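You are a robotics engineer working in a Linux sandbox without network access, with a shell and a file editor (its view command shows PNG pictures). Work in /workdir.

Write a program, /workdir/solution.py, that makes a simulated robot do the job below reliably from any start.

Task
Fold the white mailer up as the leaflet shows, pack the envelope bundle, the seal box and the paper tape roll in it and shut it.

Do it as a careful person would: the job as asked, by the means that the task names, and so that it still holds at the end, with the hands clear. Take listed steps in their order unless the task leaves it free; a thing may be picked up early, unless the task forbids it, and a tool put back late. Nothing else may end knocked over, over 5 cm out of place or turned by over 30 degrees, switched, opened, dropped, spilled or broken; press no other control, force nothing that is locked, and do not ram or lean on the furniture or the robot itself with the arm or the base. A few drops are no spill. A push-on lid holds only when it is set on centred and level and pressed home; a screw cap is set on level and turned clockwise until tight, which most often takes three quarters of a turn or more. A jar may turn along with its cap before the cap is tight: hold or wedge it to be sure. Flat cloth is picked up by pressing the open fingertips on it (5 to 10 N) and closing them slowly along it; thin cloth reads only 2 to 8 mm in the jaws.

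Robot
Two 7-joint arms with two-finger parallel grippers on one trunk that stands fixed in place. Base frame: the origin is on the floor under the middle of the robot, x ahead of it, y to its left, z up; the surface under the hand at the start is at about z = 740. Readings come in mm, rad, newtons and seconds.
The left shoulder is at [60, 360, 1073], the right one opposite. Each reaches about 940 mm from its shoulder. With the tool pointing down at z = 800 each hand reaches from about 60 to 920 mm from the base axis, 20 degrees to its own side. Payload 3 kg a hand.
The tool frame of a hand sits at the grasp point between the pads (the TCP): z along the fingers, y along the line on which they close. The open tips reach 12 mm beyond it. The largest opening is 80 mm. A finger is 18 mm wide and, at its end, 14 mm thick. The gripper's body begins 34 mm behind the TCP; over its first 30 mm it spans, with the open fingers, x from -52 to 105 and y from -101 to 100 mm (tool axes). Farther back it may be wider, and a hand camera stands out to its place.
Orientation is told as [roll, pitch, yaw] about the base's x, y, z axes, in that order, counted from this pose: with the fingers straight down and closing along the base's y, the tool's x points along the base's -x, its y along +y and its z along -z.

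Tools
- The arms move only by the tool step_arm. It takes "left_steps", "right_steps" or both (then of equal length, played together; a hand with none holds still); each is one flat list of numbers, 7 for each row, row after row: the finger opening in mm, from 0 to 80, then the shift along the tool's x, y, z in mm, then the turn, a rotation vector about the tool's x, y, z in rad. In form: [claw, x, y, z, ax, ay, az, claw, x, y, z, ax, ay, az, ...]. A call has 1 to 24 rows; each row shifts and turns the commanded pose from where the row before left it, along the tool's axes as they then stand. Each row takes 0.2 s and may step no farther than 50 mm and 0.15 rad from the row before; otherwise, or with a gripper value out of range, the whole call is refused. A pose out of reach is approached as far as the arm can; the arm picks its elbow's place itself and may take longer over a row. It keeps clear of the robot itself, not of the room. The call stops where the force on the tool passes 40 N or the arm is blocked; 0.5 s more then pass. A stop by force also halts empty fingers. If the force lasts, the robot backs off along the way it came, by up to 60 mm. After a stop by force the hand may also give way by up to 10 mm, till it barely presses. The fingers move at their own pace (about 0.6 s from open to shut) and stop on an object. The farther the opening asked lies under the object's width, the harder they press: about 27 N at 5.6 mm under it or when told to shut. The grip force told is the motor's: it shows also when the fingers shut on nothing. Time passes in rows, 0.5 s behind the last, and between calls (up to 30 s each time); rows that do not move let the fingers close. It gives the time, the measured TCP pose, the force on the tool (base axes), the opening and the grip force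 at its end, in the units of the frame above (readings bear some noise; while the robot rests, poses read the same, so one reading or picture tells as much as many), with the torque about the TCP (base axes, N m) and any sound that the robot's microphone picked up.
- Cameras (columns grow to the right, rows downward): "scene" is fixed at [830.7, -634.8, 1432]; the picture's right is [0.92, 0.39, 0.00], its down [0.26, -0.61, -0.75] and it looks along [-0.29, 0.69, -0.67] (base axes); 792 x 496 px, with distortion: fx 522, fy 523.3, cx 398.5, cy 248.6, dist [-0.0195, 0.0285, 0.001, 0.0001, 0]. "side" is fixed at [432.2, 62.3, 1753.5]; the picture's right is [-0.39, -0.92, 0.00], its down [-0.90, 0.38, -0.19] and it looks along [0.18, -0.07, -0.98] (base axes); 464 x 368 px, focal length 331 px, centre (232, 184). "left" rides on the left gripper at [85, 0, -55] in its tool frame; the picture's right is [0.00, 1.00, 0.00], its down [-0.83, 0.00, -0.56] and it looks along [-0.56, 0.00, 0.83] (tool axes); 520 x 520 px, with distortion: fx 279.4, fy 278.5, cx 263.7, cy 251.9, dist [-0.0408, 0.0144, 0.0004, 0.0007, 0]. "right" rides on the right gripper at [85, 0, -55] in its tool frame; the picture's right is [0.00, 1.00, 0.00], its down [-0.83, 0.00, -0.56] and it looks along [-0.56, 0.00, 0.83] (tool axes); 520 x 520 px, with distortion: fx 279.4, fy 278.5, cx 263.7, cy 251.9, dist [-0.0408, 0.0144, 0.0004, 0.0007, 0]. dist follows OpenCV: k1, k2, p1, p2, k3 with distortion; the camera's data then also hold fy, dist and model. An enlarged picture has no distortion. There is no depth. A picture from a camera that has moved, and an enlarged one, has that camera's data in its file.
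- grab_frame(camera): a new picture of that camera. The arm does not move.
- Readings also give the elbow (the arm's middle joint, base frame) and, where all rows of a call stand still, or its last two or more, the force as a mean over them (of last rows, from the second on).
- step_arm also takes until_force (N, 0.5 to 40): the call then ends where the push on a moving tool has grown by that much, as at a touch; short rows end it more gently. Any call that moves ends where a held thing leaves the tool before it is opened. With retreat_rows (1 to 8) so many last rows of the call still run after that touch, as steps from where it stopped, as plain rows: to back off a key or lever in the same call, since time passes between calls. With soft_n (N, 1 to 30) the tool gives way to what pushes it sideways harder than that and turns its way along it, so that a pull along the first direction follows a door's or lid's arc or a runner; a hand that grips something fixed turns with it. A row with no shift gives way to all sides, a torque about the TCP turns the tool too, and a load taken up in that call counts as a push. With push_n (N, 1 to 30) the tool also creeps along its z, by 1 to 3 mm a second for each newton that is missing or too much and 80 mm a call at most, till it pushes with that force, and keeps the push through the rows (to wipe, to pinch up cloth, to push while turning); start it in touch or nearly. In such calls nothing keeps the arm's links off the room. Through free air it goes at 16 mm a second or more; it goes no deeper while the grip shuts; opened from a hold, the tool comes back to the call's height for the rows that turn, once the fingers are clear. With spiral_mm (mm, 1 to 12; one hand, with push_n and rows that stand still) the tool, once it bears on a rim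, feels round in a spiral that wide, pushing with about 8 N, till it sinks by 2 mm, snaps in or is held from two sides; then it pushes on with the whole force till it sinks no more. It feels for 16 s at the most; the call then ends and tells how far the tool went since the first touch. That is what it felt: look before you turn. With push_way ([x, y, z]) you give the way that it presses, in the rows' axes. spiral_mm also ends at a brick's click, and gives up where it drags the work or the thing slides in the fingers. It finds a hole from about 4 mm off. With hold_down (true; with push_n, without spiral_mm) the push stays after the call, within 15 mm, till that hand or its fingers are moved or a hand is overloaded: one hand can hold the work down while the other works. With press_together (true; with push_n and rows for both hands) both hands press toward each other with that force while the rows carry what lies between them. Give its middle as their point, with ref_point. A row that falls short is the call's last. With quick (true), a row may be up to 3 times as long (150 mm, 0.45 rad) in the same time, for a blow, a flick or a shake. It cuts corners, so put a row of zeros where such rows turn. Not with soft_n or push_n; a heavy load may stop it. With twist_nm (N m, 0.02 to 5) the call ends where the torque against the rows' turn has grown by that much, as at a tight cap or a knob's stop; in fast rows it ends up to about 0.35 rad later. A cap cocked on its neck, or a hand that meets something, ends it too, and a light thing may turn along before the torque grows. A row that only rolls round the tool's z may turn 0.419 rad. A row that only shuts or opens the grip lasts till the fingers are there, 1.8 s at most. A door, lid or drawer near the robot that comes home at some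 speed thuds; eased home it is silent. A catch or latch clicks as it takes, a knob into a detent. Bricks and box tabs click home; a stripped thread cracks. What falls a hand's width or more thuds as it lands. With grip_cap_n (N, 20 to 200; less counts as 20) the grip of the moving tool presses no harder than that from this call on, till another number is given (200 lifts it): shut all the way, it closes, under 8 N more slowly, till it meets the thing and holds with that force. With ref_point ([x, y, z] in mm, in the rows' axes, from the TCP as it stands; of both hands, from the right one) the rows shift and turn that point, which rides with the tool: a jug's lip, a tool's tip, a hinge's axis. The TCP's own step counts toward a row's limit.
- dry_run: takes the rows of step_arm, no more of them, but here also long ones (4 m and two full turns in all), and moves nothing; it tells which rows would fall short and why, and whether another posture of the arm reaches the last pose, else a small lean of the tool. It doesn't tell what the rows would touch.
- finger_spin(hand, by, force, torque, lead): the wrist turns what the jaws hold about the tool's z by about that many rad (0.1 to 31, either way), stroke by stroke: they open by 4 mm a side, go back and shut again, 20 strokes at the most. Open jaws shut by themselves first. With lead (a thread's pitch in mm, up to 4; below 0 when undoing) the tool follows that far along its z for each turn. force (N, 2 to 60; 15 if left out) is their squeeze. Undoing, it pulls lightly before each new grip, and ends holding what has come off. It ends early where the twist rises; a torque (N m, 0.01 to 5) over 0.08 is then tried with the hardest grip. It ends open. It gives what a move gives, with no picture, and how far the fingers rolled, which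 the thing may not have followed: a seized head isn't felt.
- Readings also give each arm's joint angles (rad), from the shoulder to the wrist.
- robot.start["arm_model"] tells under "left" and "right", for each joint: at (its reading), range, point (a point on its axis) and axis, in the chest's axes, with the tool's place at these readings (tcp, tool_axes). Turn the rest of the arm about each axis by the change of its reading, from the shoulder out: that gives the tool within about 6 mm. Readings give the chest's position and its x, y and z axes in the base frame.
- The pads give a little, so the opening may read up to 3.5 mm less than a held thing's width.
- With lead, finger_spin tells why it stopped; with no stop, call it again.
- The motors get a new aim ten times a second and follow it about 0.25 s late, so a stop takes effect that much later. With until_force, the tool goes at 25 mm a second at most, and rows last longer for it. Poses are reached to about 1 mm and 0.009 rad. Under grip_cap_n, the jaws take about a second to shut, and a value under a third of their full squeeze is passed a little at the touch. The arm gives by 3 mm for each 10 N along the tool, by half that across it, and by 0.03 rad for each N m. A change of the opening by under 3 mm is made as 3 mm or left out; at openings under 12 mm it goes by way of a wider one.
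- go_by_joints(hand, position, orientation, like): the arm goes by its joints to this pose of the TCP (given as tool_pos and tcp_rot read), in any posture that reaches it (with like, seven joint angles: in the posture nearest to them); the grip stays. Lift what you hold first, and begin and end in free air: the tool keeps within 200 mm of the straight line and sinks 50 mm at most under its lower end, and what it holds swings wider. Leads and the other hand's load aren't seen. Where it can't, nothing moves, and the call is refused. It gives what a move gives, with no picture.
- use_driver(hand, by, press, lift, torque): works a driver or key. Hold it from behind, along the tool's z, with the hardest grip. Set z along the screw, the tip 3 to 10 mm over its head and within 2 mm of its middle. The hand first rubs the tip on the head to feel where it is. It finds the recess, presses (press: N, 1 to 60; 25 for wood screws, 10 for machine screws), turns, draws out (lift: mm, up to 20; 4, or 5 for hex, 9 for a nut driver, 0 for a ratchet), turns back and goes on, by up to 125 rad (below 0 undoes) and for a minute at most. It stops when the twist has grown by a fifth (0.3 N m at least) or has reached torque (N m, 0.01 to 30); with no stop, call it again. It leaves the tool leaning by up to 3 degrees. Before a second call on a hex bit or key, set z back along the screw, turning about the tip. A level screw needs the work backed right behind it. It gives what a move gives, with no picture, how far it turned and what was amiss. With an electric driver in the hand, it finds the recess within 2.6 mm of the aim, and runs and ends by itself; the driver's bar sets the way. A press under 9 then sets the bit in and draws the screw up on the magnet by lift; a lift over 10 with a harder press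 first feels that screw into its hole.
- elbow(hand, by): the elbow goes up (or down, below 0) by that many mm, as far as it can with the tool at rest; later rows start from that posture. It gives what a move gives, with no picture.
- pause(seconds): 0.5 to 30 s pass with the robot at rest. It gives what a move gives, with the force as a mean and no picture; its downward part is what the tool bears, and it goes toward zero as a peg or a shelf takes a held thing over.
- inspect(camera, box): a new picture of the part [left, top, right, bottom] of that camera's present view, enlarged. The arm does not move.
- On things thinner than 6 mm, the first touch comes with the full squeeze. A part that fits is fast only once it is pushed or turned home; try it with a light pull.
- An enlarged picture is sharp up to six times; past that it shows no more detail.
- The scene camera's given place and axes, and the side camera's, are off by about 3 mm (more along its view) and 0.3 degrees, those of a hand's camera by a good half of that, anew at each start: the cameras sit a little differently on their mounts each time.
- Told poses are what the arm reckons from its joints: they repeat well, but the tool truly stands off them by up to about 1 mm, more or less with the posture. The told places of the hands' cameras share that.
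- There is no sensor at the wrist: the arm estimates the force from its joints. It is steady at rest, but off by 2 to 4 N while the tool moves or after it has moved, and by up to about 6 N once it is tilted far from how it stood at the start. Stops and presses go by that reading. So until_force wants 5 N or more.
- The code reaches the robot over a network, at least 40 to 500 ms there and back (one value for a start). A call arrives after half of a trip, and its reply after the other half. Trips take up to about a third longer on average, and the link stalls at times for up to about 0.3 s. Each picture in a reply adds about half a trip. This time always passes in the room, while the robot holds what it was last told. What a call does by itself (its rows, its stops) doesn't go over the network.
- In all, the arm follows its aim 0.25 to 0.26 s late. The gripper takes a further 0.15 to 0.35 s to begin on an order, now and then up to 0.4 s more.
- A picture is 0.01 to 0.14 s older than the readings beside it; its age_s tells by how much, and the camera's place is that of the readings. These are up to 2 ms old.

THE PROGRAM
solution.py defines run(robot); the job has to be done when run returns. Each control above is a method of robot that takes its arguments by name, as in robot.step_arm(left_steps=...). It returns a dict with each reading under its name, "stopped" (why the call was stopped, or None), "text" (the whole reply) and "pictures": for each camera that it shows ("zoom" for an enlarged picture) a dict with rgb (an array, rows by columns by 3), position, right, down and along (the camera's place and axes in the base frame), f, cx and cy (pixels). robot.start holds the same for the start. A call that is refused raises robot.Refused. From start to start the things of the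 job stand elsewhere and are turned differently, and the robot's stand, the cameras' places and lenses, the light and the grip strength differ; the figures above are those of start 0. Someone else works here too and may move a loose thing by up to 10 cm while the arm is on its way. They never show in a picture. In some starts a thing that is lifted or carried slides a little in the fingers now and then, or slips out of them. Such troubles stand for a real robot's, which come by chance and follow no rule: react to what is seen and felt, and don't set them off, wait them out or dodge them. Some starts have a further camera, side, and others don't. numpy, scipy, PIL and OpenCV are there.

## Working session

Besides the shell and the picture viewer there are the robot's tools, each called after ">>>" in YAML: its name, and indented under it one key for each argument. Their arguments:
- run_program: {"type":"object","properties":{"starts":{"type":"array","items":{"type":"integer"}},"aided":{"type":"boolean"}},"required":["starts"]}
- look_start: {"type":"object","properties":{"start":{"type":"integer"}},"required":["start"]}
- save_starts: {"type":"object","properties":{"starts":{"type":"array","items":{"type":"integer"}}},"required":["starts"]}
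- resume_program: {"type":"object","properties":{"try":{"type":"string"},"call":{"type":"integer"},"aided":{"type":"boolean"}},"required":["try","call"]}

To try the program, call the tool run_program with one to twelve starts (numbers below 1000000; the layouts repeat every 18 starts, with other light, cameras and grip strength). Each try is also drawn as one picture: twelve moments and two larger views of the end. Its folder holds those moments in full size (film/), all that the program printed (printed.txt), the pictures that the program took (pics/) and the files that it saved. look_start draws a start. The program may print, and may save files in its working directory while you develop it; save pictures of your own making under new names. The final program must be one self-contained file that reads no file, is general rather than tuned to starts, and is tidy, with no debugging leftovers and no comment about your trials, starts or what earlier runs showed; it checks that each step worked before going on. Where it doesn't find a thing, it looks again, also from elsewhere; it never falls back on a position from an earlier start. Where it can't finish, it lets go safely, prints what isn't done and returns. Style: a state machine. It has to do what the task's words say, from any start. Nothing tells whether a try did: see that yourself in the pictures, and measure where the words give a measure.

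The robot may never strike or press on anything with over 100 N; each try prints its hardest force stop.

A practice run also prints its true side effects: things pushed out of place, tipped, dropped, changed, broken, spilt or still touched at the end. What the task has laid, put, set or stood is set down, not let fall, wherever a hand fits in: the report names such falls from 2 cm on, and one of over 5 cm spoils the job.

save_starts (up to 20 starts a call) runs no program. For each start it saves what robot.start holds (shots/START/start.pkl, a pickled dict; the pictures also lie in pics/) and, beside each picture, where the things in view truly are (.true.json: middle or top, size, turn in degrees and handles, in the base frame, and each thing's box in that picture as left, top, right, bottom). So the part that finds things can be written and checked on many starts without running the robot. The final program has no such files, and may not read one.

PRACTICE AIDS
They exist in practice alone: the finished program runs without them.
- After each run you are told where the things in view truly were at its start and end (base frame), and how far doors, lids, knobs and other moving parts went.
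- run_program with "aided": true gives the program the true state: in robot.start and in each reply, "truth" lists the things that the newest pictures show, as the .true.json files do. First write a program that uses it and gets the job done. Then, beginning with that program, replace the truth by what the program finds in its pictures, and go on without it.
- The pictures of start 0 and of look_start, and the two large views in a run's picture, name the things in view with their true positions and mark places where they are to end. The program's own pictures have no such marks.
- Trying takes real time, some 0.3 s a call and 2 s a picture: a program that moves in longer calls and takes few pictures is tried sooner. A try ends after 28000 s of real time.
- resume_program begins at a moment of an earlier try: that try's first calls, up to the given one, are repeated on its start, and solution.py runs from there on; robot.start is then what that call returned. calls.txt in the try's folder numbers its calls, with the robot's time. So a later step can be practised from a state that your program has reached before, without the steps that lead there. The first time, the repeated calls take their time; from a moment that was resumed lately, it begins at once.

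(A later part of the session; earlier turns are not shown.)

View /workdir/pics/scenes0.png

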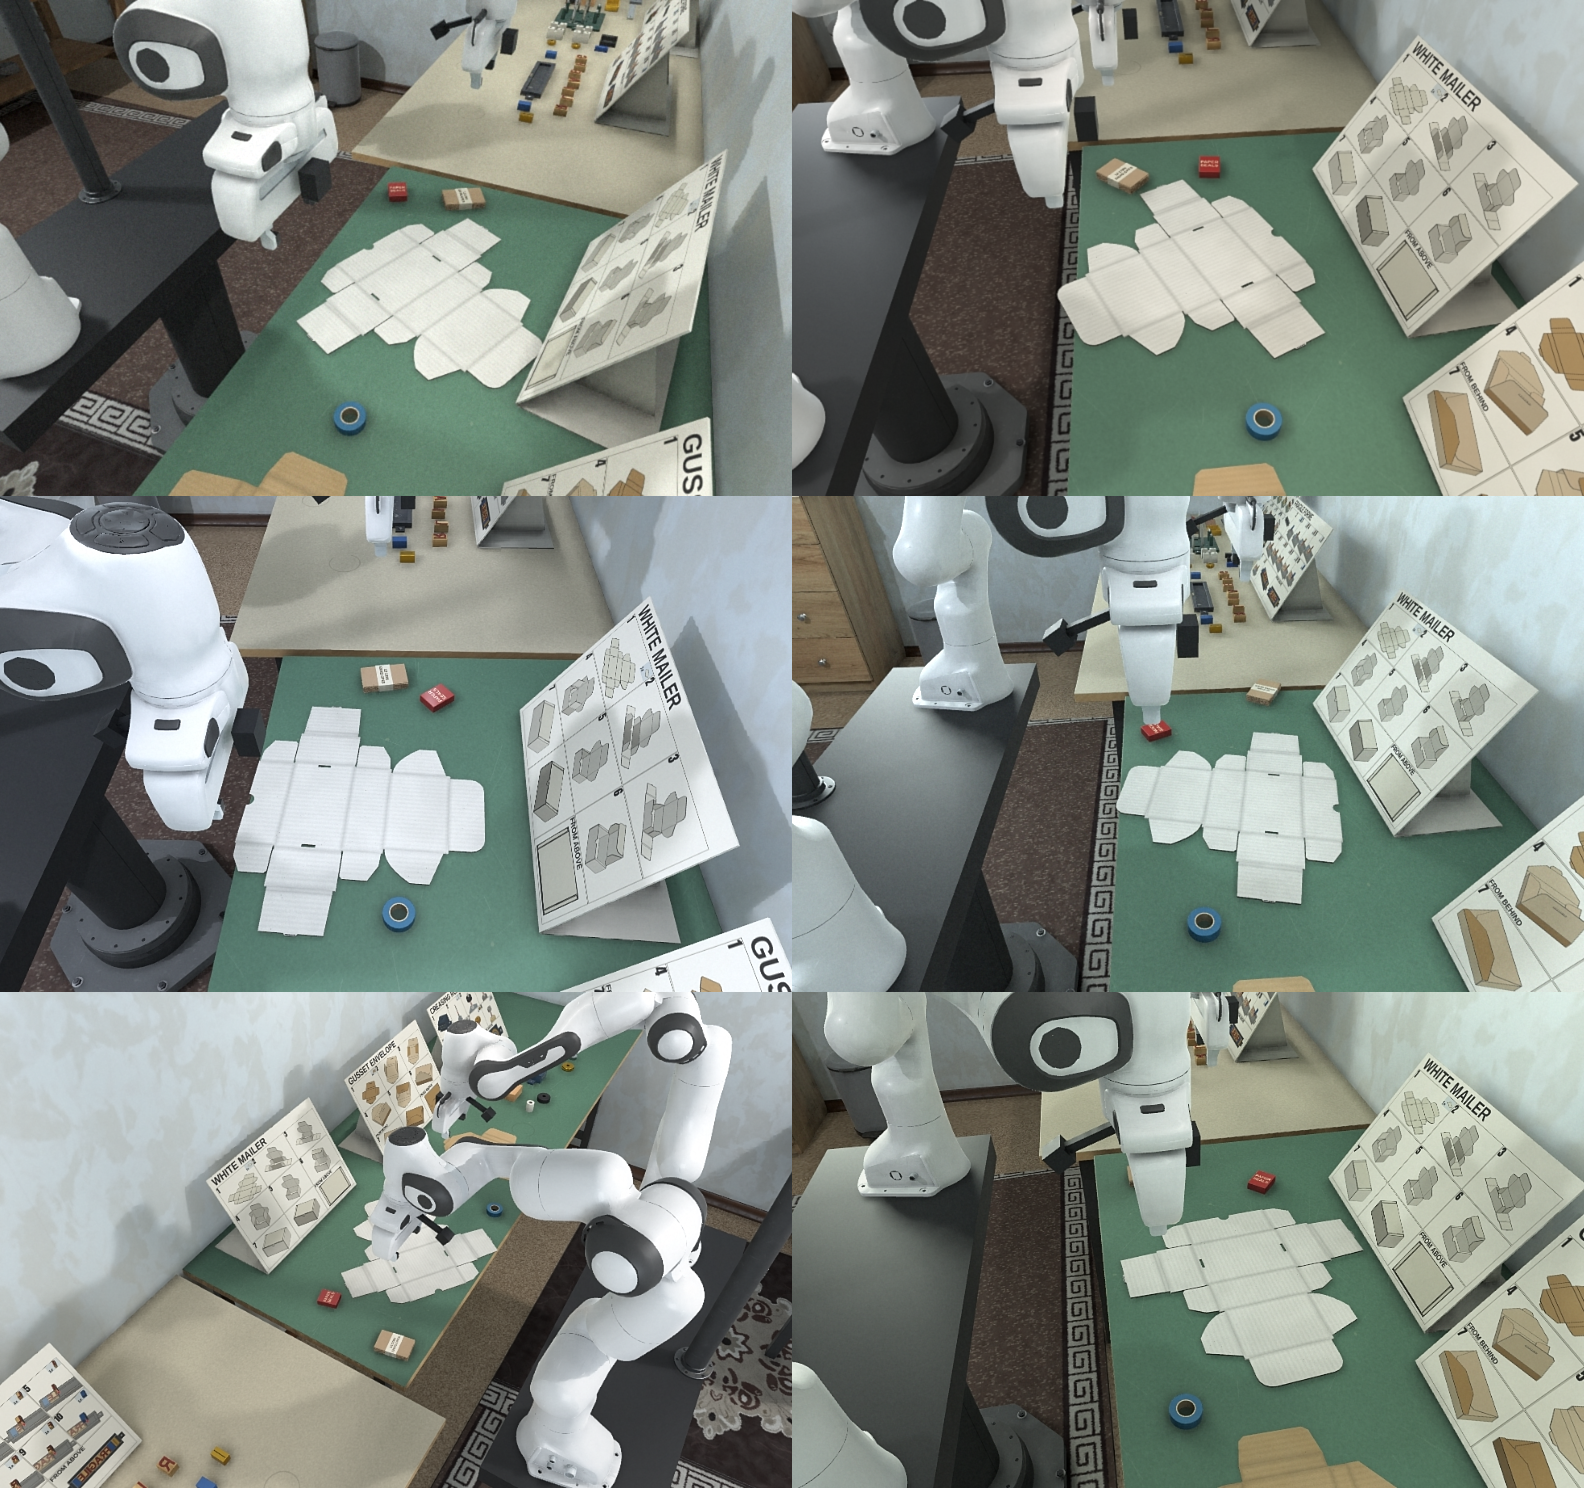

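View /workdir/pics/scenes1.png

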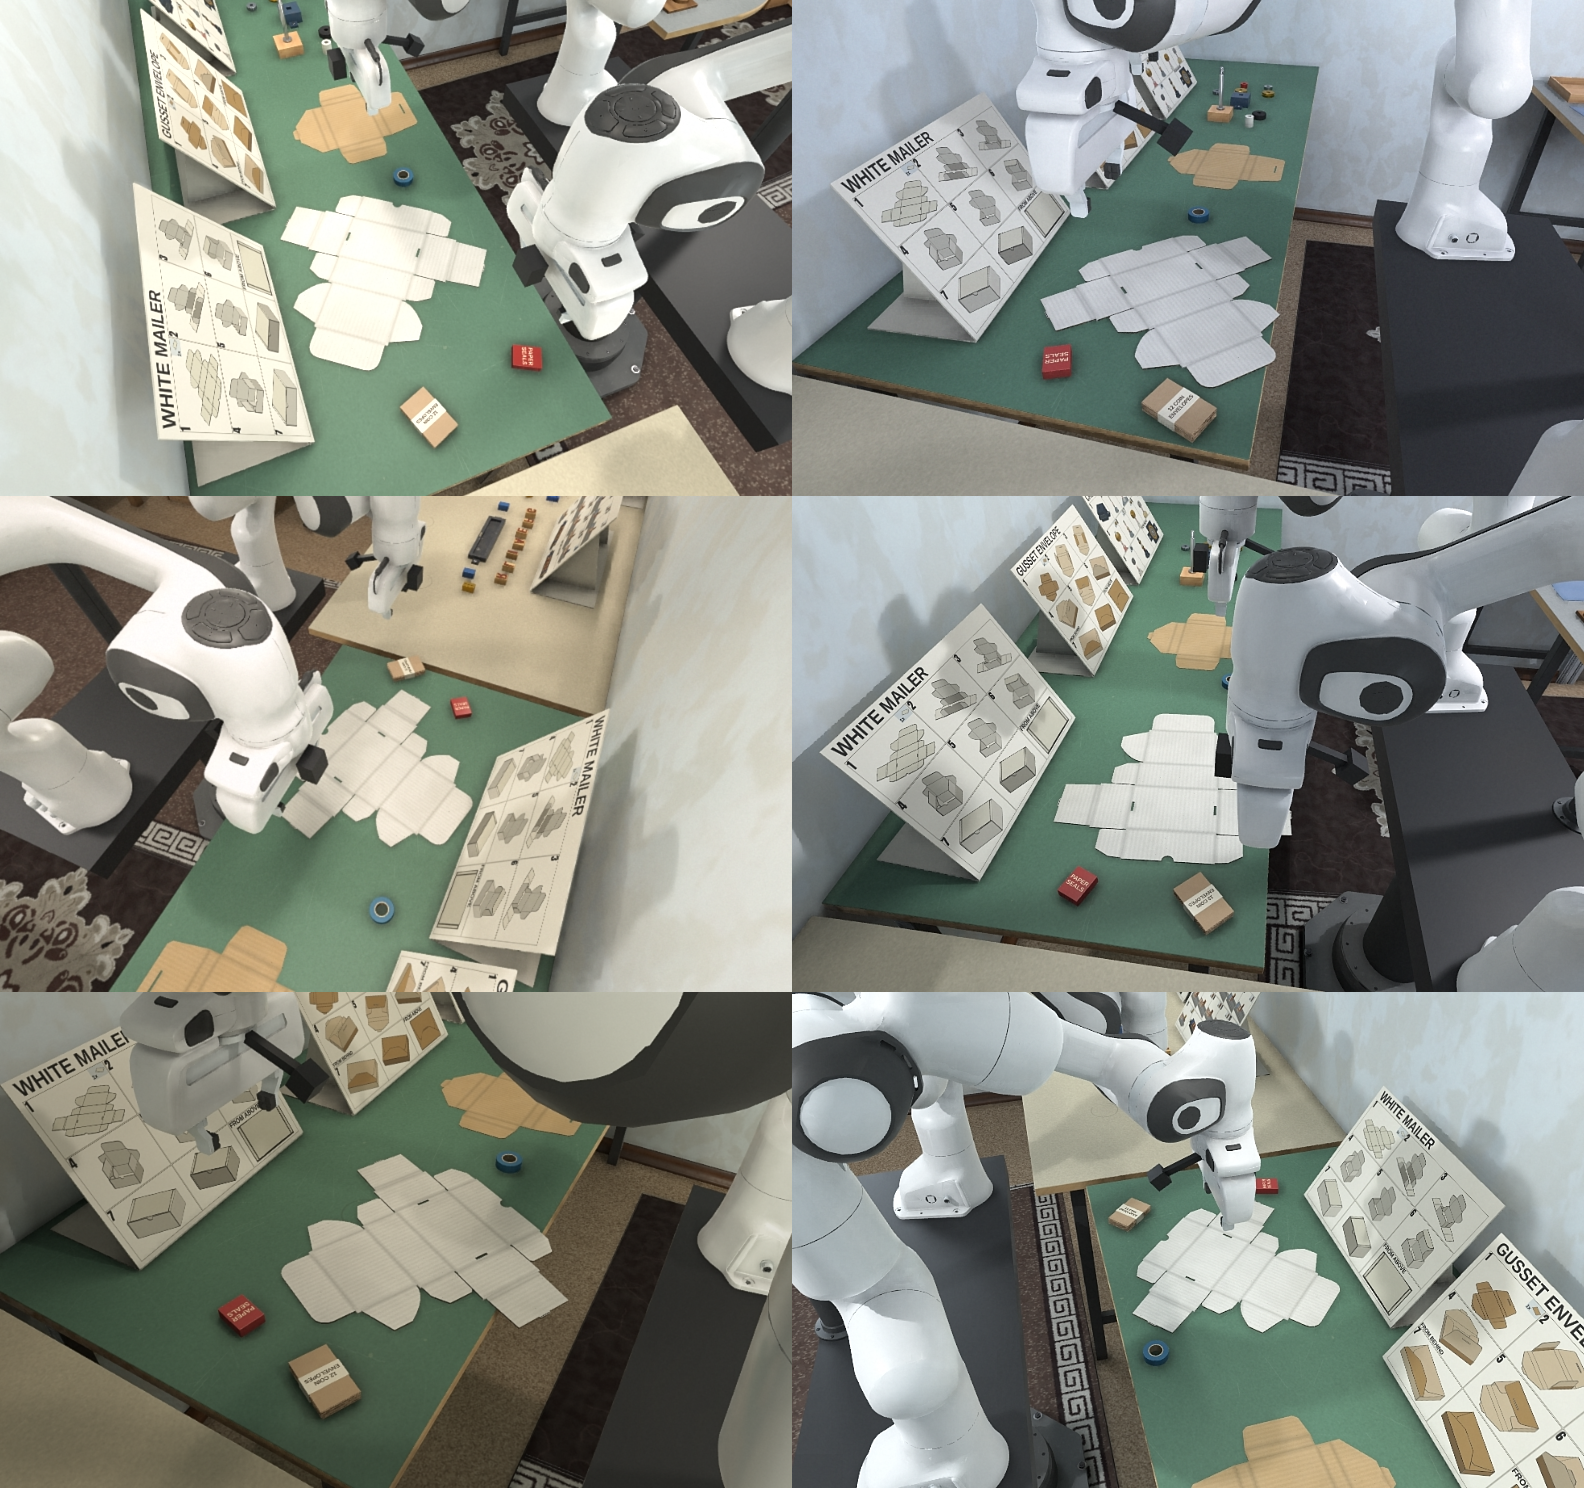

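View /workdir/pics/scenes2.png

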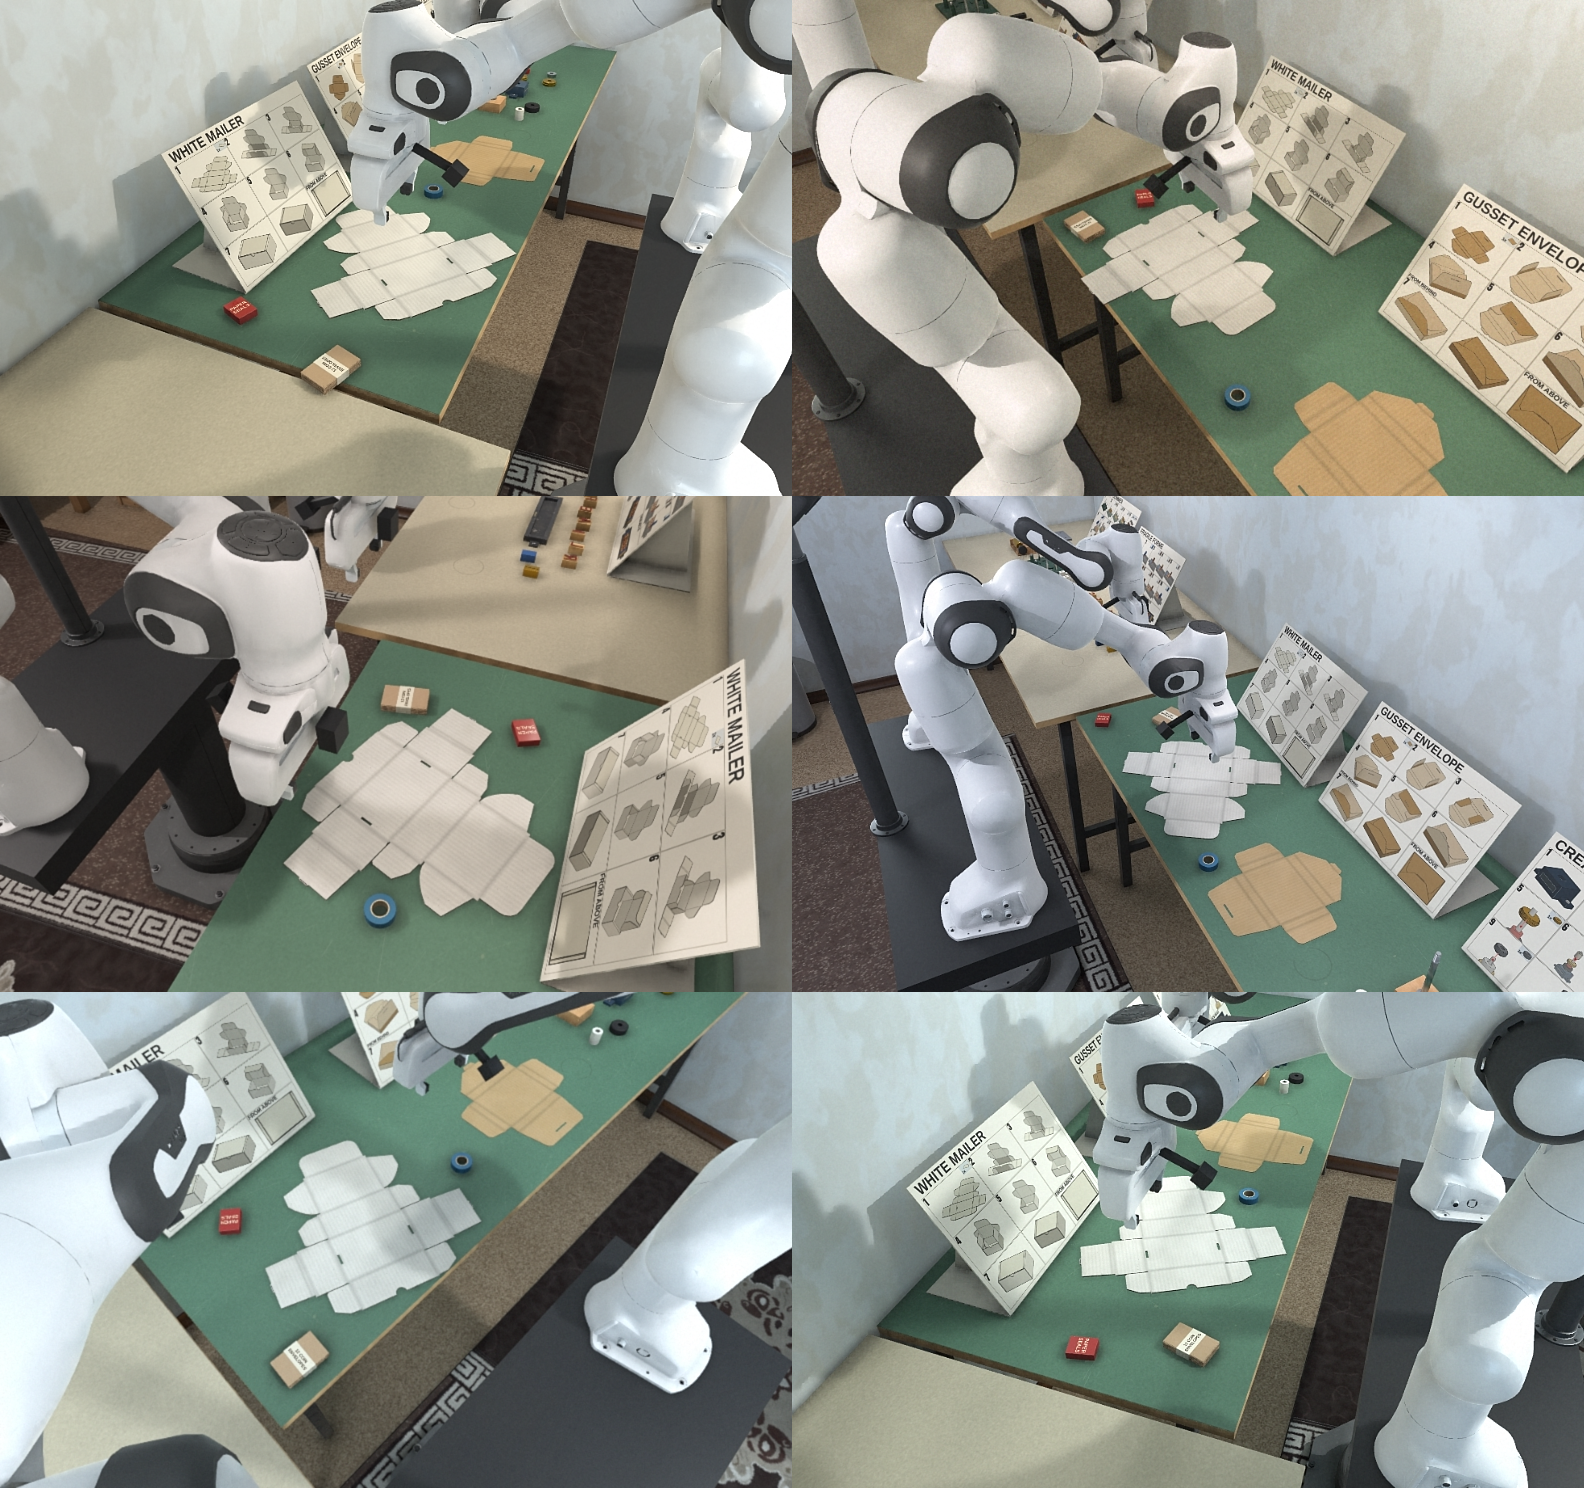

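```bash
cd /workdir; cat > solution.py <<'E'
import numpy as np, pickle
from scipy.spatial.transform import Rotation as Rot
R0=np.diag([-1.,1,-1])
def Rof(rpy): return Rot.from_euler('xyz',rpy).as_matrix()@R0
def run(robot):
    r=robot.start
    print([ (t) for t in r['truth'] if 'mailer' in t['name']])
    print([m for m in dir(robot) if not m.startswith('_')])
    z=robot.inspect(camera='scene',box=[30,95,290,345])
    print(z['text']); print(z['pictures']['zoom']['rgb'].shape)
    z=robot.inspect(camera='scene',box=[30,130,170,260])
    z=robot.inspect(camera='scene',box=[130,100,270,230])
    z=robot.inspect(camera='scene',box=[90,210,230,340])
    z=robot.inspect(camera='scene',box=[160,160,290,290])
    r=robot.go_by_joints(hand='left',position=[500,350,1050],orientation=[0,0,0])
    print(r['text'])
    r=robot.go_by_joints(hand='right',position=[560,-76,1050],orientation=[0,0.5,0])
    print(r['text'])
    r=robot.grab_frame(camera='right')
    print(r['text'])
    print(r['truth'])
    r=robot.step_arm(right_steps=[0,0,0,0,0,0,0]*2)
    print(r['text'], r['pictures'].keys())
    r=robot.grab_frame(camera='right')
    r=robot.grab_frame(camera='side')
E
```

```text
(no output)
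```

>>> run_program:
  starts: [7]
  aided: true

```text
start 7: the program ran to its end; ended at 6 s after 11 calls; force stops 0; side effects: none; picture: runs/002_start7/film.png
truly, at the start (base frame, mm): white mailer middle [560.0, -76.0, 741.0], turned 43.0 degrees; envelope bundle middle [451.0, 211.0, 748.0], turned -114.0 degrees; white mailer inside top [557.0, -73.0, 743.0], turned 43.0 degrees; seal box middle [650.0, 170.0, 748.0], turned 24.0 degrees; paper tape roll middle [547.0, -310.0, 748.0], turned 22.0 degrees; white mailer right lid wing middle [518.0, 109.0, 741.0], turned to 0.0 degrees (shut 90.0, open 0.0); white mailer right back ear middle [580.0, 53.0, 741.0], turned to 0.0 degrees (shut 90.0, open 0.0); white mailer lid middle [448.0, 44.0, 741.0], turned to -0.0 degrees (shut 90.0, open 0.0); white mailer tuck flap middle [395.0, 101.0, 741.0], turned to -0.0 degrees (shut 90.0, open 0.0); white mailer left front ear middle [540.0, -206.0, 741.0], turned to -0.0 degrees (shut 90.0, open 0.0); white mailer right wall top middle [670.0, 26.0, 741.0], turned to -0.0 degrees (shut 90.0, open 0.0); white mailer right inner wall middle [695.0, 49.0, 741.0], turned to -0.0 degrees (shut 90.0, open 0.0); white mailer front wall middle [616.0, -137.0, 741.0], turned to 0.0 degrees (shut 90.0, open 0.0); white mailer right outer wall middle [644.0, 2.0, 741.0], turned to -0.0 degrees (shut 90.0, open 0.0); white mailer back wall middle [503.0, -15.0, 741.0], turned to -0.0 degrees (shut 90.0, open 0.0); white mailer left outer wall middle [476.0, -155.0, 741.0], turned to -0.0 degrees (shut 90.0, open 0.0)
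truly, at the end (base frame, mm): white mailer middle [560.0, -76.0, 741.0], turned 43.0 degrees; envelope bundle middle [451.0, 211.0, 748.0], turned -114.0 degrees; white mailer inside top [557.0, -73.0, 743.0], turned 43.0 degrees; seal box middle [650.0, 170.0, 748.0], turned 24.0 degrees; paper tape roll middle [547.0, -310.0, 748.0], turned 22.0 degrees; white mailer back wall middle [503.0, -15.0, 741.0], turned to -0.0 degrees (shut 90.0, open 0.0); white mailer front wall middle [616.0, -137.0, 741.0], turned to 0.0 degrees (shut 90.0, open 0.0); white mailer left outer wall middle [476.0, -155.0, 741.0], turned to -0.0 degrees (shut 90.0, open 0.0); white mailer right outer wall middle [644.0, 2.0, 741.0], turned to -0.0 degrees (shut 90.0, open 0.0); white mailer left back ear middle [429.0, -86.0, 741.0], turned to 0.0 degrees (shut 90.0, open 0.0); white mailer right back ear middle [580.0, 53.0, 741.0], turned to 0.0 degrees (shut 90.0, open 0.0); white mailer left front ear middle [540.0, -206.0, 741.0], turned to -0.0 degrees (shut 90.0, open 0.0); white mailer right front ear middle [691.0, -66.0, 741.0], turned to -0.0 degrees (shut 90.0, open 0.0); white mailer left wall top middle [450.0, -178.0, 741.0], turned to -0.0 degrees (shut 90.0, open 0.0); white mailer right wall top middle [670.0, 26.0, 741.0], turned to -0.0 degrees (shut 90.0, open 0.0); white mailer lid middle [448.0, 44.0, 741.0], turned to -0.0 degrees (shut 90.0, open 0.0)
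truly, parts that move: white mailer right lid wing turns from 90 (shut) to 0 (open) degrees: 0 at the start, 0 to 0 on the way, 0 at the end; white mailer right back ear turns from 90 (shut) to 0 (open) degrees: 0 at the start, 0 to 0 on the way, 0 at the end; white mailer lid turns from 90 (shut) to 0 (open) degrees: -0 at the start, -0 to -0 on the way, -0 at the end; white mailer tuck flap turns from 90 (shut) to 0 (open) degrees: -0 at the start, -0 to -0 on the way, -0 at the end; white mailer left front ear turns from 90 (shut) to 0 (open) degrees: -0 at the start, -0 to -0 on the way, -0 at the end; white mailer right wall top turns from 90 (shut) to 0 (open) degrees: -0 at the start, -0 to -0 on the way, -0 at the end; white mailer right inner wall turns from 90 (shut) to 0 (open) degrees: -0 at the start, -0 to -0 on the way, -0 at the end; white mailer front wall turns from 90 (shut) to 0 (open) degrees: 0 at the start, 0 to 0 on the way, 0 at the end
ailer right outer wall', 'centre': [644.0, 2.0, 741.0], 'moves': 'turns', 'axis': [0.68, -0.73, 0.0], 'pivot': [621.0, -20.0, 741.0], 'now': -0.0, 'shut_open': [90.0, 0.0]}, {'name': 'white mailer left back ear', 'centre': [429.0, -86.0, 741.0], 'handles': [[420.0, -101.0, 741.0]], 'moves': 'turns', 'axis': [-0.68, 0.73, 0.0], 'pivot': [445.0, -69.0, 741.0], 'now': 0.0, 'shut_open': [90.0, 0.0]}, {'name': 'white mailer right back ear', 'centre': [580.0, 53.0, 741.0], 'handles': [[595.0, 62.0, 741.0]], 'moves': 'turns', 'axis': [0.68, -0.73, 0.0], 'pivot': [562.0, 40.0, 741.0], 'now': 0.0, 'shut_open': [90.0, 0.0]}, {'name': 'white mailer left front ear', 'centre': [540.0, -206.0, 741.0], 'handles': [[526.0, -214.0, 741.0]], 'moves': 'turns', 'axis': [-0.68, 0.73, 0.0], 'pivot': [559.0, -192.0, 741.0], 'now': -0.0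, 'shut_open': [90.0, 0.0]}, {'name': 'white mailer right front ear', 'centre': [691.0, -66.0, 741.0], 'handles': [[700.0, -52.0, 741.0]], 'moves': 'turns', 'axis': [0.68, -0.73, 0.0], 'pivot': [676.0, -83.0, 741.0], 'now': -0.0, 'shut_open': [90.0, 0.0]}, {'name': 'white mailer left wall top', 'centre': [450.0, -178.0, 741.0], 'moves': 'turns', 'axis': [-0.68, 0.73, 0.0], 'pivot': [453.0, -176.0, 741.0], 'now': -0.0, 'shut_open': [90.0, 0.0]}, {'name': 'white mailer right wall top', 'centre': [670.0, 26.0, 741.0], 'moves': 'turns', 'axis': [0.68, -0.73, 0.0], 'pivot': [667.0, 23.0, 741.0], 'now': -0.0, 'shut_open': [90.0, 0.0]}, {'name': 'white mailer lid', 'centre': [448.0, 44.0, 741.0], 'moves': 'turns', 'axis': [0.73, 0.68, 0.0], 'pivot': [482.0, 8.0, 741.0], 'now': -0.0, 'shut_open': [90.0, 0.0]}]
time_s: 5.5
left_tool_pos: [500.3, 349.9, 1050.0]
left_tcp_rot: [0.003, 0.0, 0.004]
left_wrist_force: [-0.6, 0.4, -0.2]
left_mean force: [-0.65, 0.29, -0.24]
left_wrist_torque: [-0.01, -0.2, 0.19]
left_opening: 80.0
left_finger_force: 0.1
left_joint angles: [0.227, -0.304, -0.195, 2.45, -0.073, 0.99, 0.084]
left_elbow: [47.1, 378.9, 1399.0]
right_tool_pos: [559.6, -76.1, 1050.4]
right_tcp_rot: [-0.004, 0.496, -0.002]
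right_wrist_force: [1.1, 1.4, 0.2]
right_mean force: [1.06, 1.43, 0.25]
right_wrist_torque: [-0.11, 0.03, 0.0]
right_opening: 0.0
right_finger_force: 14.1
right_joint angles: [0.367, 0.387, 0.091, 1.56, 0.176, 1.646, 0.431]
right_elbow: [239.9, -282.9, 1335.1]
right joints allow a turn about the tool's z of: [1.745, -4.189]
chest position: [-0.0, -0.1, 1072.8]
chest axes: [[1.0, 0.0, 0.0], [0.0, 1.0, 0.0], [0.0, 0.0, 1.0]] dict_keys([])
```

```bash
cd /workdir; ls -R runs/002_start7; cat runs/002_start7/calls.txt; grep -v "^\[{" runs/002_start7/printed.txt | cut -c1-400 | head -70; cat runs/002_start7/pics/001*.json
```

```text
runs/002_start7:
calls.txt
film
film.png
pics
printed.txt
solution.py

runs/002_start7/film:
00_0s.png
01_0s.png
02_0s.png
03_6s.png
04_6s.png
05_6s.png
06_6s.png
07_6s.png
08_6s.png
09_6s.png
10_6s.png
11_6s.png

runs/002_start7/pics:
000_left.json
000_left.png
000_right.json
000_right.png
000_scene.json
000_scene.png
000_side.json
000_side.png
001_zoom.json
001_zoom.png
002_zoom.json
002_zoom.png
003_zoom.json
003_zoom.png
004_zoom.json
004_zoom.png
005_zoom.json
005_zoom.png
008_right.json
008_right.png
011_right.json
011_right.png
012_side.json
012_side.png
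1 0.1 s inspect
2 0.2 s inspect
3 0.3 s inspect
4 0.5 s inspect
5 0.6 s inspect
6 2.0 s go_by_joints
7 3.6 s go_by_joints
8 3.7 s grab_frame
9 5.5 s step_arm
10 5.6 s grab_frame
11 5.7 s grab_frame
['Refused', 'start']
1.99 times; it has an f, cx and cy of its own
(498, 792, 3)
time_s: 2.0
left_tool_pos: [499.2, 349.9, 1050.2]
left_tcp_rot: [0.002, -0.002, 0.004]
left_wrist_force: [-0.1, 0.8, -0.6]
left_wrist_torque: [-0.13, -0.08, 0.07]
left_opening: 80.0
left_finger_force: 0.1
left_joint angles: [0.227, -0.307, -0.195, 2.452, -0.072, 0.99, 0.084]
left_elbow: [45.9, 379.9, 1399.0]
right_tool_pos: [639.2, -270.4, 1080.2]
right_tcp_rot: [0.0, 0.0, 0.0]
right_wrist_force: [0.0, -0.2, 1.0]
right_wrist_torque: [0.08, -0.16, 0.06]
right_opening: 80.0
right_finger_force: 0.1
right_joint angles: [0.103, 0.108, 0.052, 1.909, -0.007, 1.124, 0.157]
right_elbow: [174.8, -344.0, 1378.0]
chest position: [-0.1, -0.1, 1072.8]
chest axes: [[1.0, 0.0002, 0.0], [-0.0002, 1.0, 0.0], [0.0, 0.0, 1.0]]
time_s: 3.6
left_tool_pos: [500.1, 350.4, 1050.0]
left_tcp_rot: [0.003, -0.002, 0.004]
left_wrist_force: [-0.7, 0.2, -0.3]
left_wrist_torque: [0.01, -0.22, 0.19]
left_opening: 80.0
left_finger_force: 0.2
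left_joint angles: [0.225, -0.304, -0.195, 2.45, -0.073, 0.99, 0.084]
left_elbow: [45.9, 379.9, 1399.0]
right_tool_pos: [559.8, -75.9, 1050.2]
right_tcp_rot: [-0.004, 0.496, -0.002]
right_wrist_force: [1.0, 1.4, 0.2]
right_wrist_torque: [-0.13, 0.06, 0.01]
right_opening: 80.0
right_finger_force: 0.1
right_joint angles: [0.367, 0.387, 0.091, 1.56, 0.176, 1.646, 0.431]
right_elbow: [240.0, -283.0, 1334.0]
chest position: [-0.0, -0.0, 1072.8]
chest axes: [[1.0, 0.0002, 0.0], [-0.0002, 1.0, 0.0], [0.0, 0.0, 1.0]]
taken
time_s: 5.5
left_tool_pos: [500.3, 349.9, 1050.0]
left_tcp_rot: [0.003, 0.0, 0.004]
left_wrist_force: [-0.6, 0.4, -0.2]
left_mean force: [-0.65, 0.29, -0.24]
left_wrist_torque: [-0.01, -0.2, 0.19]
left_opening: 80.0
left_finger_force: 0.1
left_joint angles: [0.227, -0.304, -0.195, 2.45, -0.073, 0.99, 0.084]
left_elbow: [47.1, 378.9, 1399.0]
right_tool_pos: [559.6, -76.1, 1050.4]
right_tcp_rot: [-0.004, 0.496, -0.002]
right_wrist_force: [1.1, 1.4, 0.2]
right_mean force: [1.06, 1.43, 0.25]
right_wrist_torque: [-0.11, 0.03, 0.0]
right_opening: 0.0
right_finger_force: 14.1
right_joint angles: [0.367, 0.387, 0.091, 1.56, 0.176, 1.646, 0.431]
right_elbow: [239.9, -282.9, 1335.1]
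right joints allow a turn about the tool's z of: [1.745, -4.189]
chest position: [-0.0, -0.1, 1072.8]
chest axes: [[1.0, 0.0, 0.0], [0.0, 1.0, 0.0], [0.0, 0.0, 1.0]] dict_keys([])
{"position": [315.4, 676.7, 1319.3], "right": [-0.9696, -0.2448, 0.0], "down": [-0.1335, 0.5289, -0.8381], "along": [0.2052, -0.8126, -0.5455], "f": 1056.1, "cx": 797.5, "cy": 306.4, "age_s": 0.052}
```

View /workdir/runs/002_start7/pics/002_zoom.png

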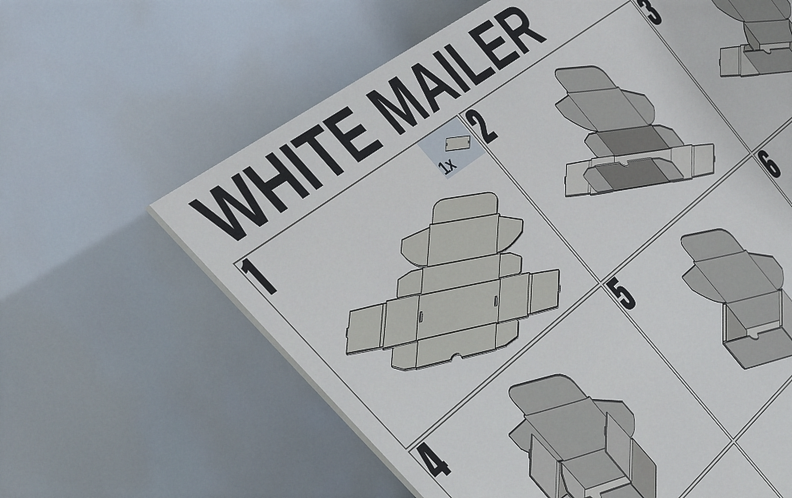

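View /workdir/runs/002_start7/pics/004_zoom.png

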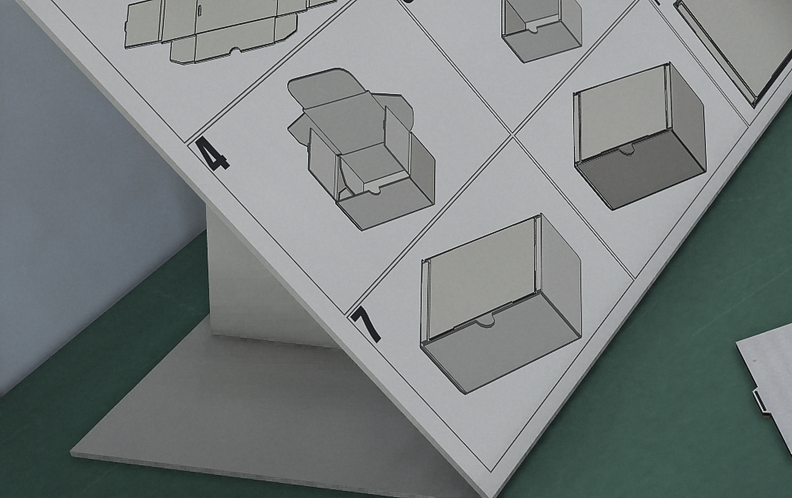

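View /workdir/runs/002_start7/pics/011_right.png

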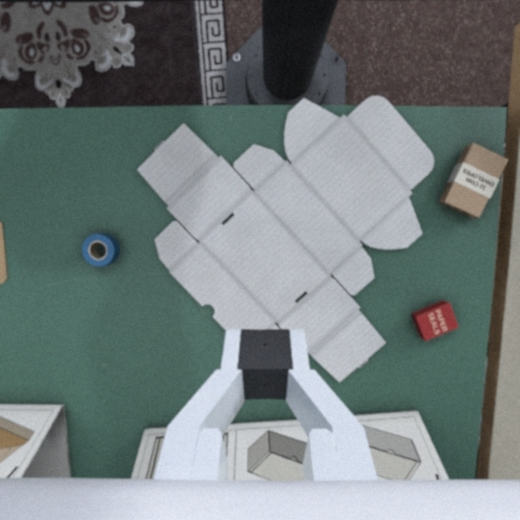

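```bash
cd /workdir; cat > solution.py <<'E'
import numpy as np, pickle
def run(robot):
    r=robot.start
    r=robot.go_by_joints(hand='left',position=[500,350,1050],orientation=[0,0,0])
    r=robot.go_by_joints(hand='right',position=[700,-60,950],orientation=[0,-0.75,0])
    r=robot.grab_frame(camera='right')
    z=robot.inspect(camera='right',box=[110,60,410,360])
    z=robot.inspect(camera='right',box=[110,100,260,250])
    z=robot.inspect(camera='right',box=[240,100,390,250])
    z=robot.inspect(camera='right',box=[110,200,260,350])
    z=robot.inspect(camera='right',box=[240,200,390,350])
    r=robot.go_by_joints(hand='right',position=[620,-46,1050],orientation=[0,0.593,0])
    r=robot.grab_frame(camera='right')
    for x in (110,210,310):
        for y in (40,140,240):
            z=robot.inspect(camera='right',box=[x,y,x+120,y+120])
    print(z['pictures']['zoom']['rgb'].shape)
E
```

```text
(no output)
```

>>> run_program:
  starts: [7]

```text
start 7: the program ran to its end; ended at 9 s after 19 calls; force stops 0; side effects: none; picture: runs/003_start7/film.png
truly, at the start (base frame, mm): white mailer middle [560.0, -76.0, 741.0], turned 43.0 degrees; envelope bundle middle [451.0, 211.0, 748.0], turned -114.0 degrees; white mailer inside top [557.0, -73.0, 743.0], turned 43.0 degrees; seal box middle [650.0, 170.0, 748.0], turned 24.0 degrees; paper tape roll middle [547.0, -310.0, 748.0], turned 22.0 degrees; white mailer right lid wing middle [518.0, 109.0, 741.0], turned to 0.0 degrees (shut 90.0, open 0.0); white mailer right back ear middle [580.0, 53.0, 741.0], turned to 0.0 degrees (shut 90.0, open 0.0); white mailer lid middle [448.0, 44.0, 741.0], turned to -0.0 degrees (shut 90.0, open 0.0); white mailer tuck flap middle [395.0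, 101.0, 741.0], turned to -0.0 degrees (shut 90.0, open 0.0); white mailer left front ear middle [540.0, -206.0, 741.0], turned to -0.0 degrees (shut 90.0, open 0.0); white mailer right wall top middle [670.0, 26.0, 741.0], turned to -0.0 degrees (shut 90.0, open 0.0); white mailer right inner wall middle [695.0, 49.0, 741.0], turned to -0.0 degrees (shut 90.0, open 0.0); white mailer front wall middle [616.0, -137.0, 741.0], turned to 0.0 degrees (shut 90.0, open 0.0); white mailer right outer wall middle [644.0, 2.0, 741.0], turned to -0.0 degrees (shut 90.0, open 0.0); white mailer back wall middle [503.0, -15.0, 741.0], turned to -0.0 degrees (shut 90.0, open 0.0); white mailer left outer wall middle [476.0, -155.0, 741.0], turned to -0.0 degrees (shut 90.0, open 0.0)
truly, at the end (base frame, mm): white mailer middle [560.0, -76.0, 741.0], turned 43.0 degrees; envelope bundle middle [451.0, 211.0, 748.0], turned -114.0 degrees; white mailer inside top [557.0, -73.0, 743.0], turned 43.0 degrees; seal box middle [650.0, 170.0, 748.0], turned 24.0 degrees; paper tape roll middle [547.0, -310.0, 748.0], turned 22.0 degrees; white mailer right outer wall middle [644.0, 2.0, 741.0], turned to -0.0 degrees (shut 90.0, open 0.0); white mailer right front ear middle [691.0, -66.0, 741.0], turned to -0.0 degrees (shut 90.0, open 0.0); white mailer right wall top middle [670.0, 26.0, 741.0], turned to -0.0 degrees (shut 90.0, open 0.0); white mailer front wall middle [616.0, -137.0, 741.0], turned to 0.0 degrees (shut 90.0, open 0.0); white mailer right back ear middle [580.0, 53.0, 741.0], turned to 0.0 degrees (shut 90.0, open 0.0); white mailer back wall middle [503.0, -15.0, 741.0], turned to -0.0 degrees (shut 90.0, open 0.0); white mailer right inner wall middle [695.0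, 49.0, 741.0], turned to -0.0 degrees (shut 90.0, open 0.0); white mailer left front ear middle [540.0, -206.0, 741.0], turned to -0.0 degrees (shut 90.0, open 0.0); white mailer left outer wall middle [476.0, -155.0, 741.0], turned to -0.0 degrees (shut 90.0, open 0.0); white mailer right lid wing middle [518.0, 109.0, 741.0], turned to 0.0 degrees (shut 90.0, open 0.0); leaflet middle [907.0, -45.0, 873.0], turned -86.0 degrees
truly, parts that move: white mailer right lid wing turns from 90 (shut) to 0 (open) degrees: 0 at the start, 0 to 0 on the way, 0 at the end; white mailer right back ear turns from 90 (shut) to 0 (open) degrees: 0 at the start, 0 to 0 on the way, 0 at the end; white mailer lid turns from 90 (shut) to 0 (open) degrees: -0 at the start, -0 to -0 on the way, -0 at the end; white mailer tuck flap turns from 90 (shut) to 0 (open) degrees: -0 at the start, -0 to -0 on the way, -0 at the end; white mailer left front ear turns from 90 (shut) to 0 (open) degrees: -0 at the start, -0 to -0 on the way, -0 at the end; white mailer right wall top turns from 90 (shut) to 0 (open) degrees: -0 at the start, -0 to -0 on the way, -0 at the end; white mailer right inner wall turns from 90 (shut) to 0 (open) degrees: -0 at the start, -0 to -0 on the way, -0 at the end; white mailer front wall turns from 90 (shut) to 0 (open) degrees: 0 at the start, 0 to 0 on the way, 0 at the end
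(520, 520, 3)
```

```bash
cd /workdir; ls runs/003_start7/pics/*.png; mkdir -p dev; cat > dev/cam.py <<'E'
import json, numpy as np, cv2
from PIL import Image
def load(png):
    c=json.load(open(png[:-4]+'.json'))
    for k in ('position','right','down','along','dist'):
        if k in c: c[k]=np.array(c[k],float)
    c['rgb']=np.array(Image.open(png).convert('RGB'))
    return c
def project(c,P):
    P=np.asarray(P,float)-c['position']
    z=P@c['along']; x=P@c['right']/z; y=P@c['down']/z
    if 'dist' in c:
        k1,k2,p1,p2,k3=c['dist']; r2=x*x+y*y; g=1+k1*r2+k2*r2*r2+k3*r2**3
        x,y=x*g+2*p1*x*y+p2*(r2+2*x*x), y*g+p1*(r2+2*y*y)+2*p2*x*y
    return np.stack([c['cx']+c['f']*x,c['cy']+c.get('fy',c['f'])*y],-1)
def ortho(c,O,U,V,ur,vr,s):
    u=np.arange(ur[0],ur[1],1/s); v=np.arange(vr[1],vr[0],-1/s)
    P=np.asarray(O,float)+u[None,:,None]*np.asarray(U)+v[:,None,None]*np.asarray(V)
    p=project(c,P).astype(np.float32)
    h,w=c['rgb'].shape[:2]
    ok=(p[...,0]>1)&(p[...,0]<w-2)&(p[...,1]>1)&(p[...,1]<h-2)
    return cv2.remap(c['rgb'],p[...,0]-.5,p[...,1]-.5,cv2.INTER_CUBIC),ok
E
cat > dev/o1.py <<'E'
import sys; sys.path.insert(0,'dev')
from cam import *
import glob
fs=sorted(glob.glob('runs/003_start7/pics/*zoom.png'))
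a=np.radians(43); U=np.array([np.cos(a),np.sin(a),0]); V=np.array([-np.sin(a),np.cos(a),0])
s=3
out=None
for f in ['runs/003_start7/pics/010_right.png']+fs[5:]:
    im,ok=ortho(load(f),[560,-76,743],U,V,(-230,230),(-140,300),s)
    if out is None: out=im
    out[ok]=im[ok]
for u in range(-220,230,20):
    x=(u+230)*s; cv2.line(out,(x,0),(x,10),(255,255,0)); cv2.putText(out,str(u),(x-12,24),0,.4,(255,255,0))
for v in range(-140,300,20):
    y=(300-v)*s; cv2.line(out,(0,y),(10,y),(255,255,0)); cv2.putText(out,str(v),(12,y+4),0,.4,(255,255,0))
Image.fromarray(out).save('pics/blank.png')
E
python3 dev/o1.py; python3 -c "
from PIL import Image
import glob
fs=sorted(glob.glob('/workdir/runs/003_start7/pics/*zoom.png'))[:5]
W=Image.new('RGB',(1560,1040))
for i,f in enumerate(fs): W.paste(Image.open(f),((i%3)*520,(i//3)*520))
W.save('/workdir/pics/leaf.png')"
```

```text
runs/003_start7/pics/000_left.png
runs/003_start7/pics/000_right.png
runs/003_start7/pics/000_scene.png
runs/003_start7/pics/000_side.png
runs/003_start7/pics/003_right.png
runs/003_start7/pics/004_zoom.png
runs/003_start7/pics/005_zoom.png
runs/003_start7/pics/006_zoom.png
runs/003_start7/pics/007_zoom.png
runs/003_start7/pics/008_zoom.png
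runs/003_start7/pics/011_right.png
runs/003_start7/pics/012_zoom.png
runs/003_start7/pics/013_zoom.png
runs/003_start7/pics/014_zoom.png
runs/003_start7/pics/015_zoom.png
runs/003_start7/pics/016_zoom.png
runs/003_start7/pics/017_zoom.png
runs/003_start7/pics/018_zoom.png
runs/003_start7/pics/019_zoom.png
runs/003_start7/pics/020_zoom.pngTraceback (most recent call last):
  File "/workdir/dev/o1.py", line 9, in <module>
    im,ok=ortho(load(f),[560,-76,743],U,V,(-230,230),(-140,300),s)
                ~~~~^^^
  File "/workdir/dev/cam.py", line 4, in load
    c=json.load(open(png[:-4]+'.json'))
                ~~~~^^^^^^^^^^^^^^^^^^
FileNotFoundError: [Errno 2] No such file or directory: 'runs/003_start7/pics/010_right.json'
```

View /workdir/pics/leaf.png

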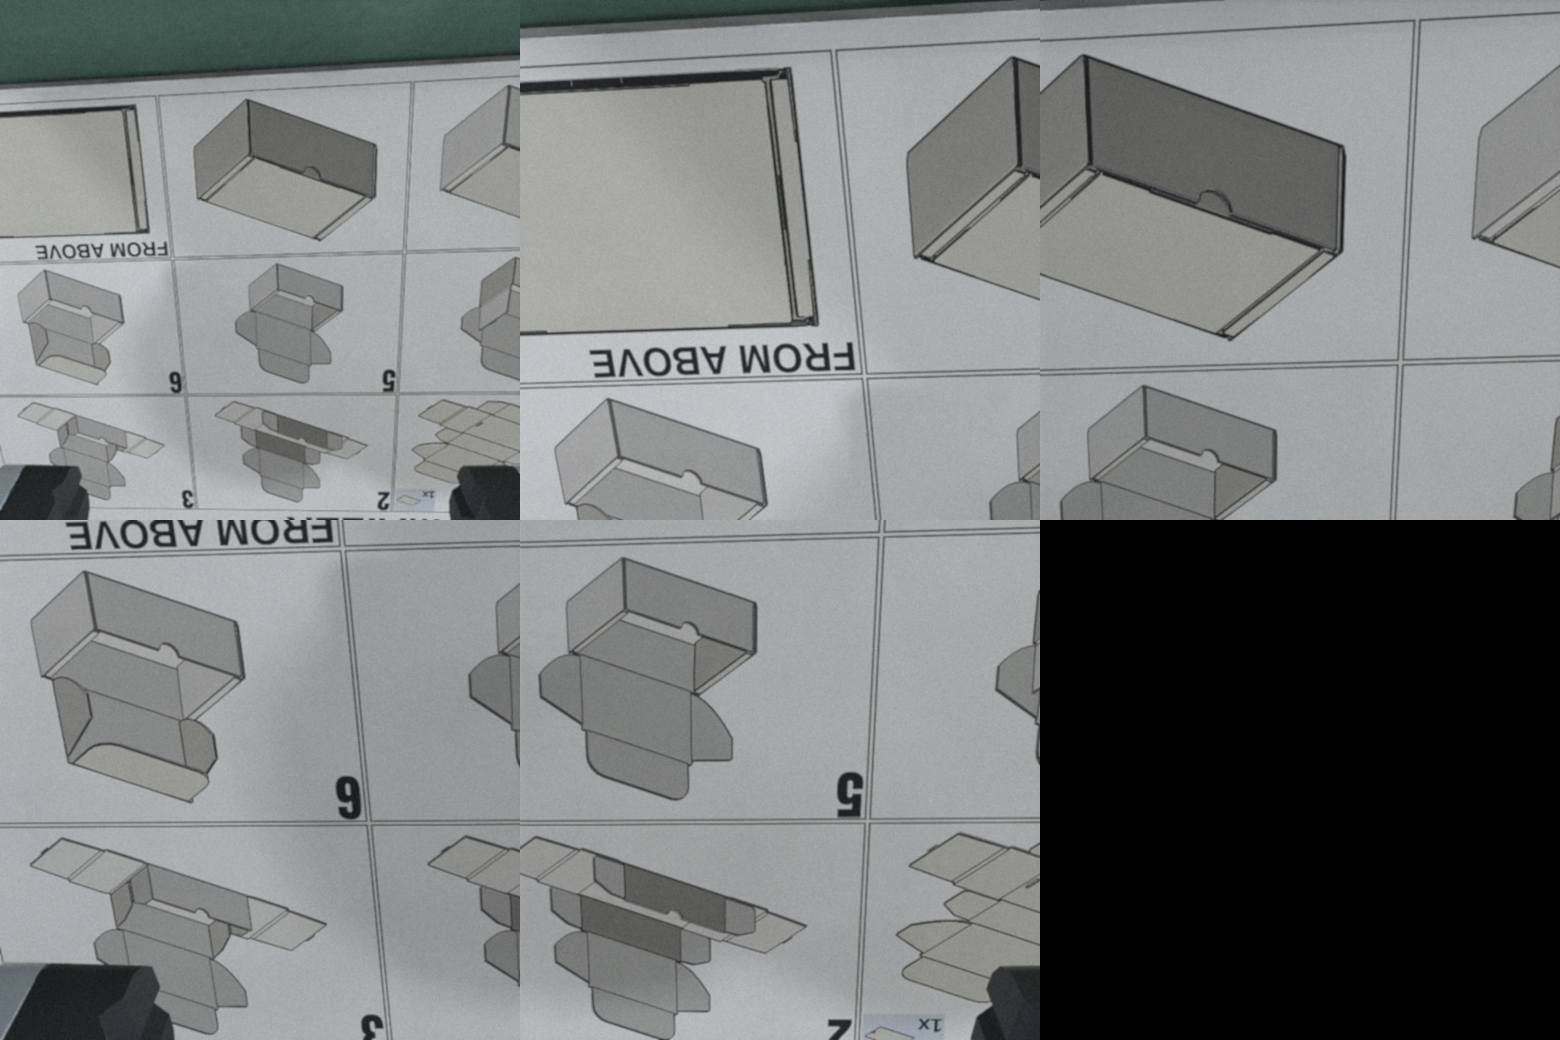

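View /workdir/pics/blank.png

```text
The path /workdir/pics/blank.png does not exist. Please provide a valid path.
```

```bash
cd /workdir; sed -i 's/010_right/011_right/' dev/o1.py; python3 dev/o1.py
```

```text
(no output)
```

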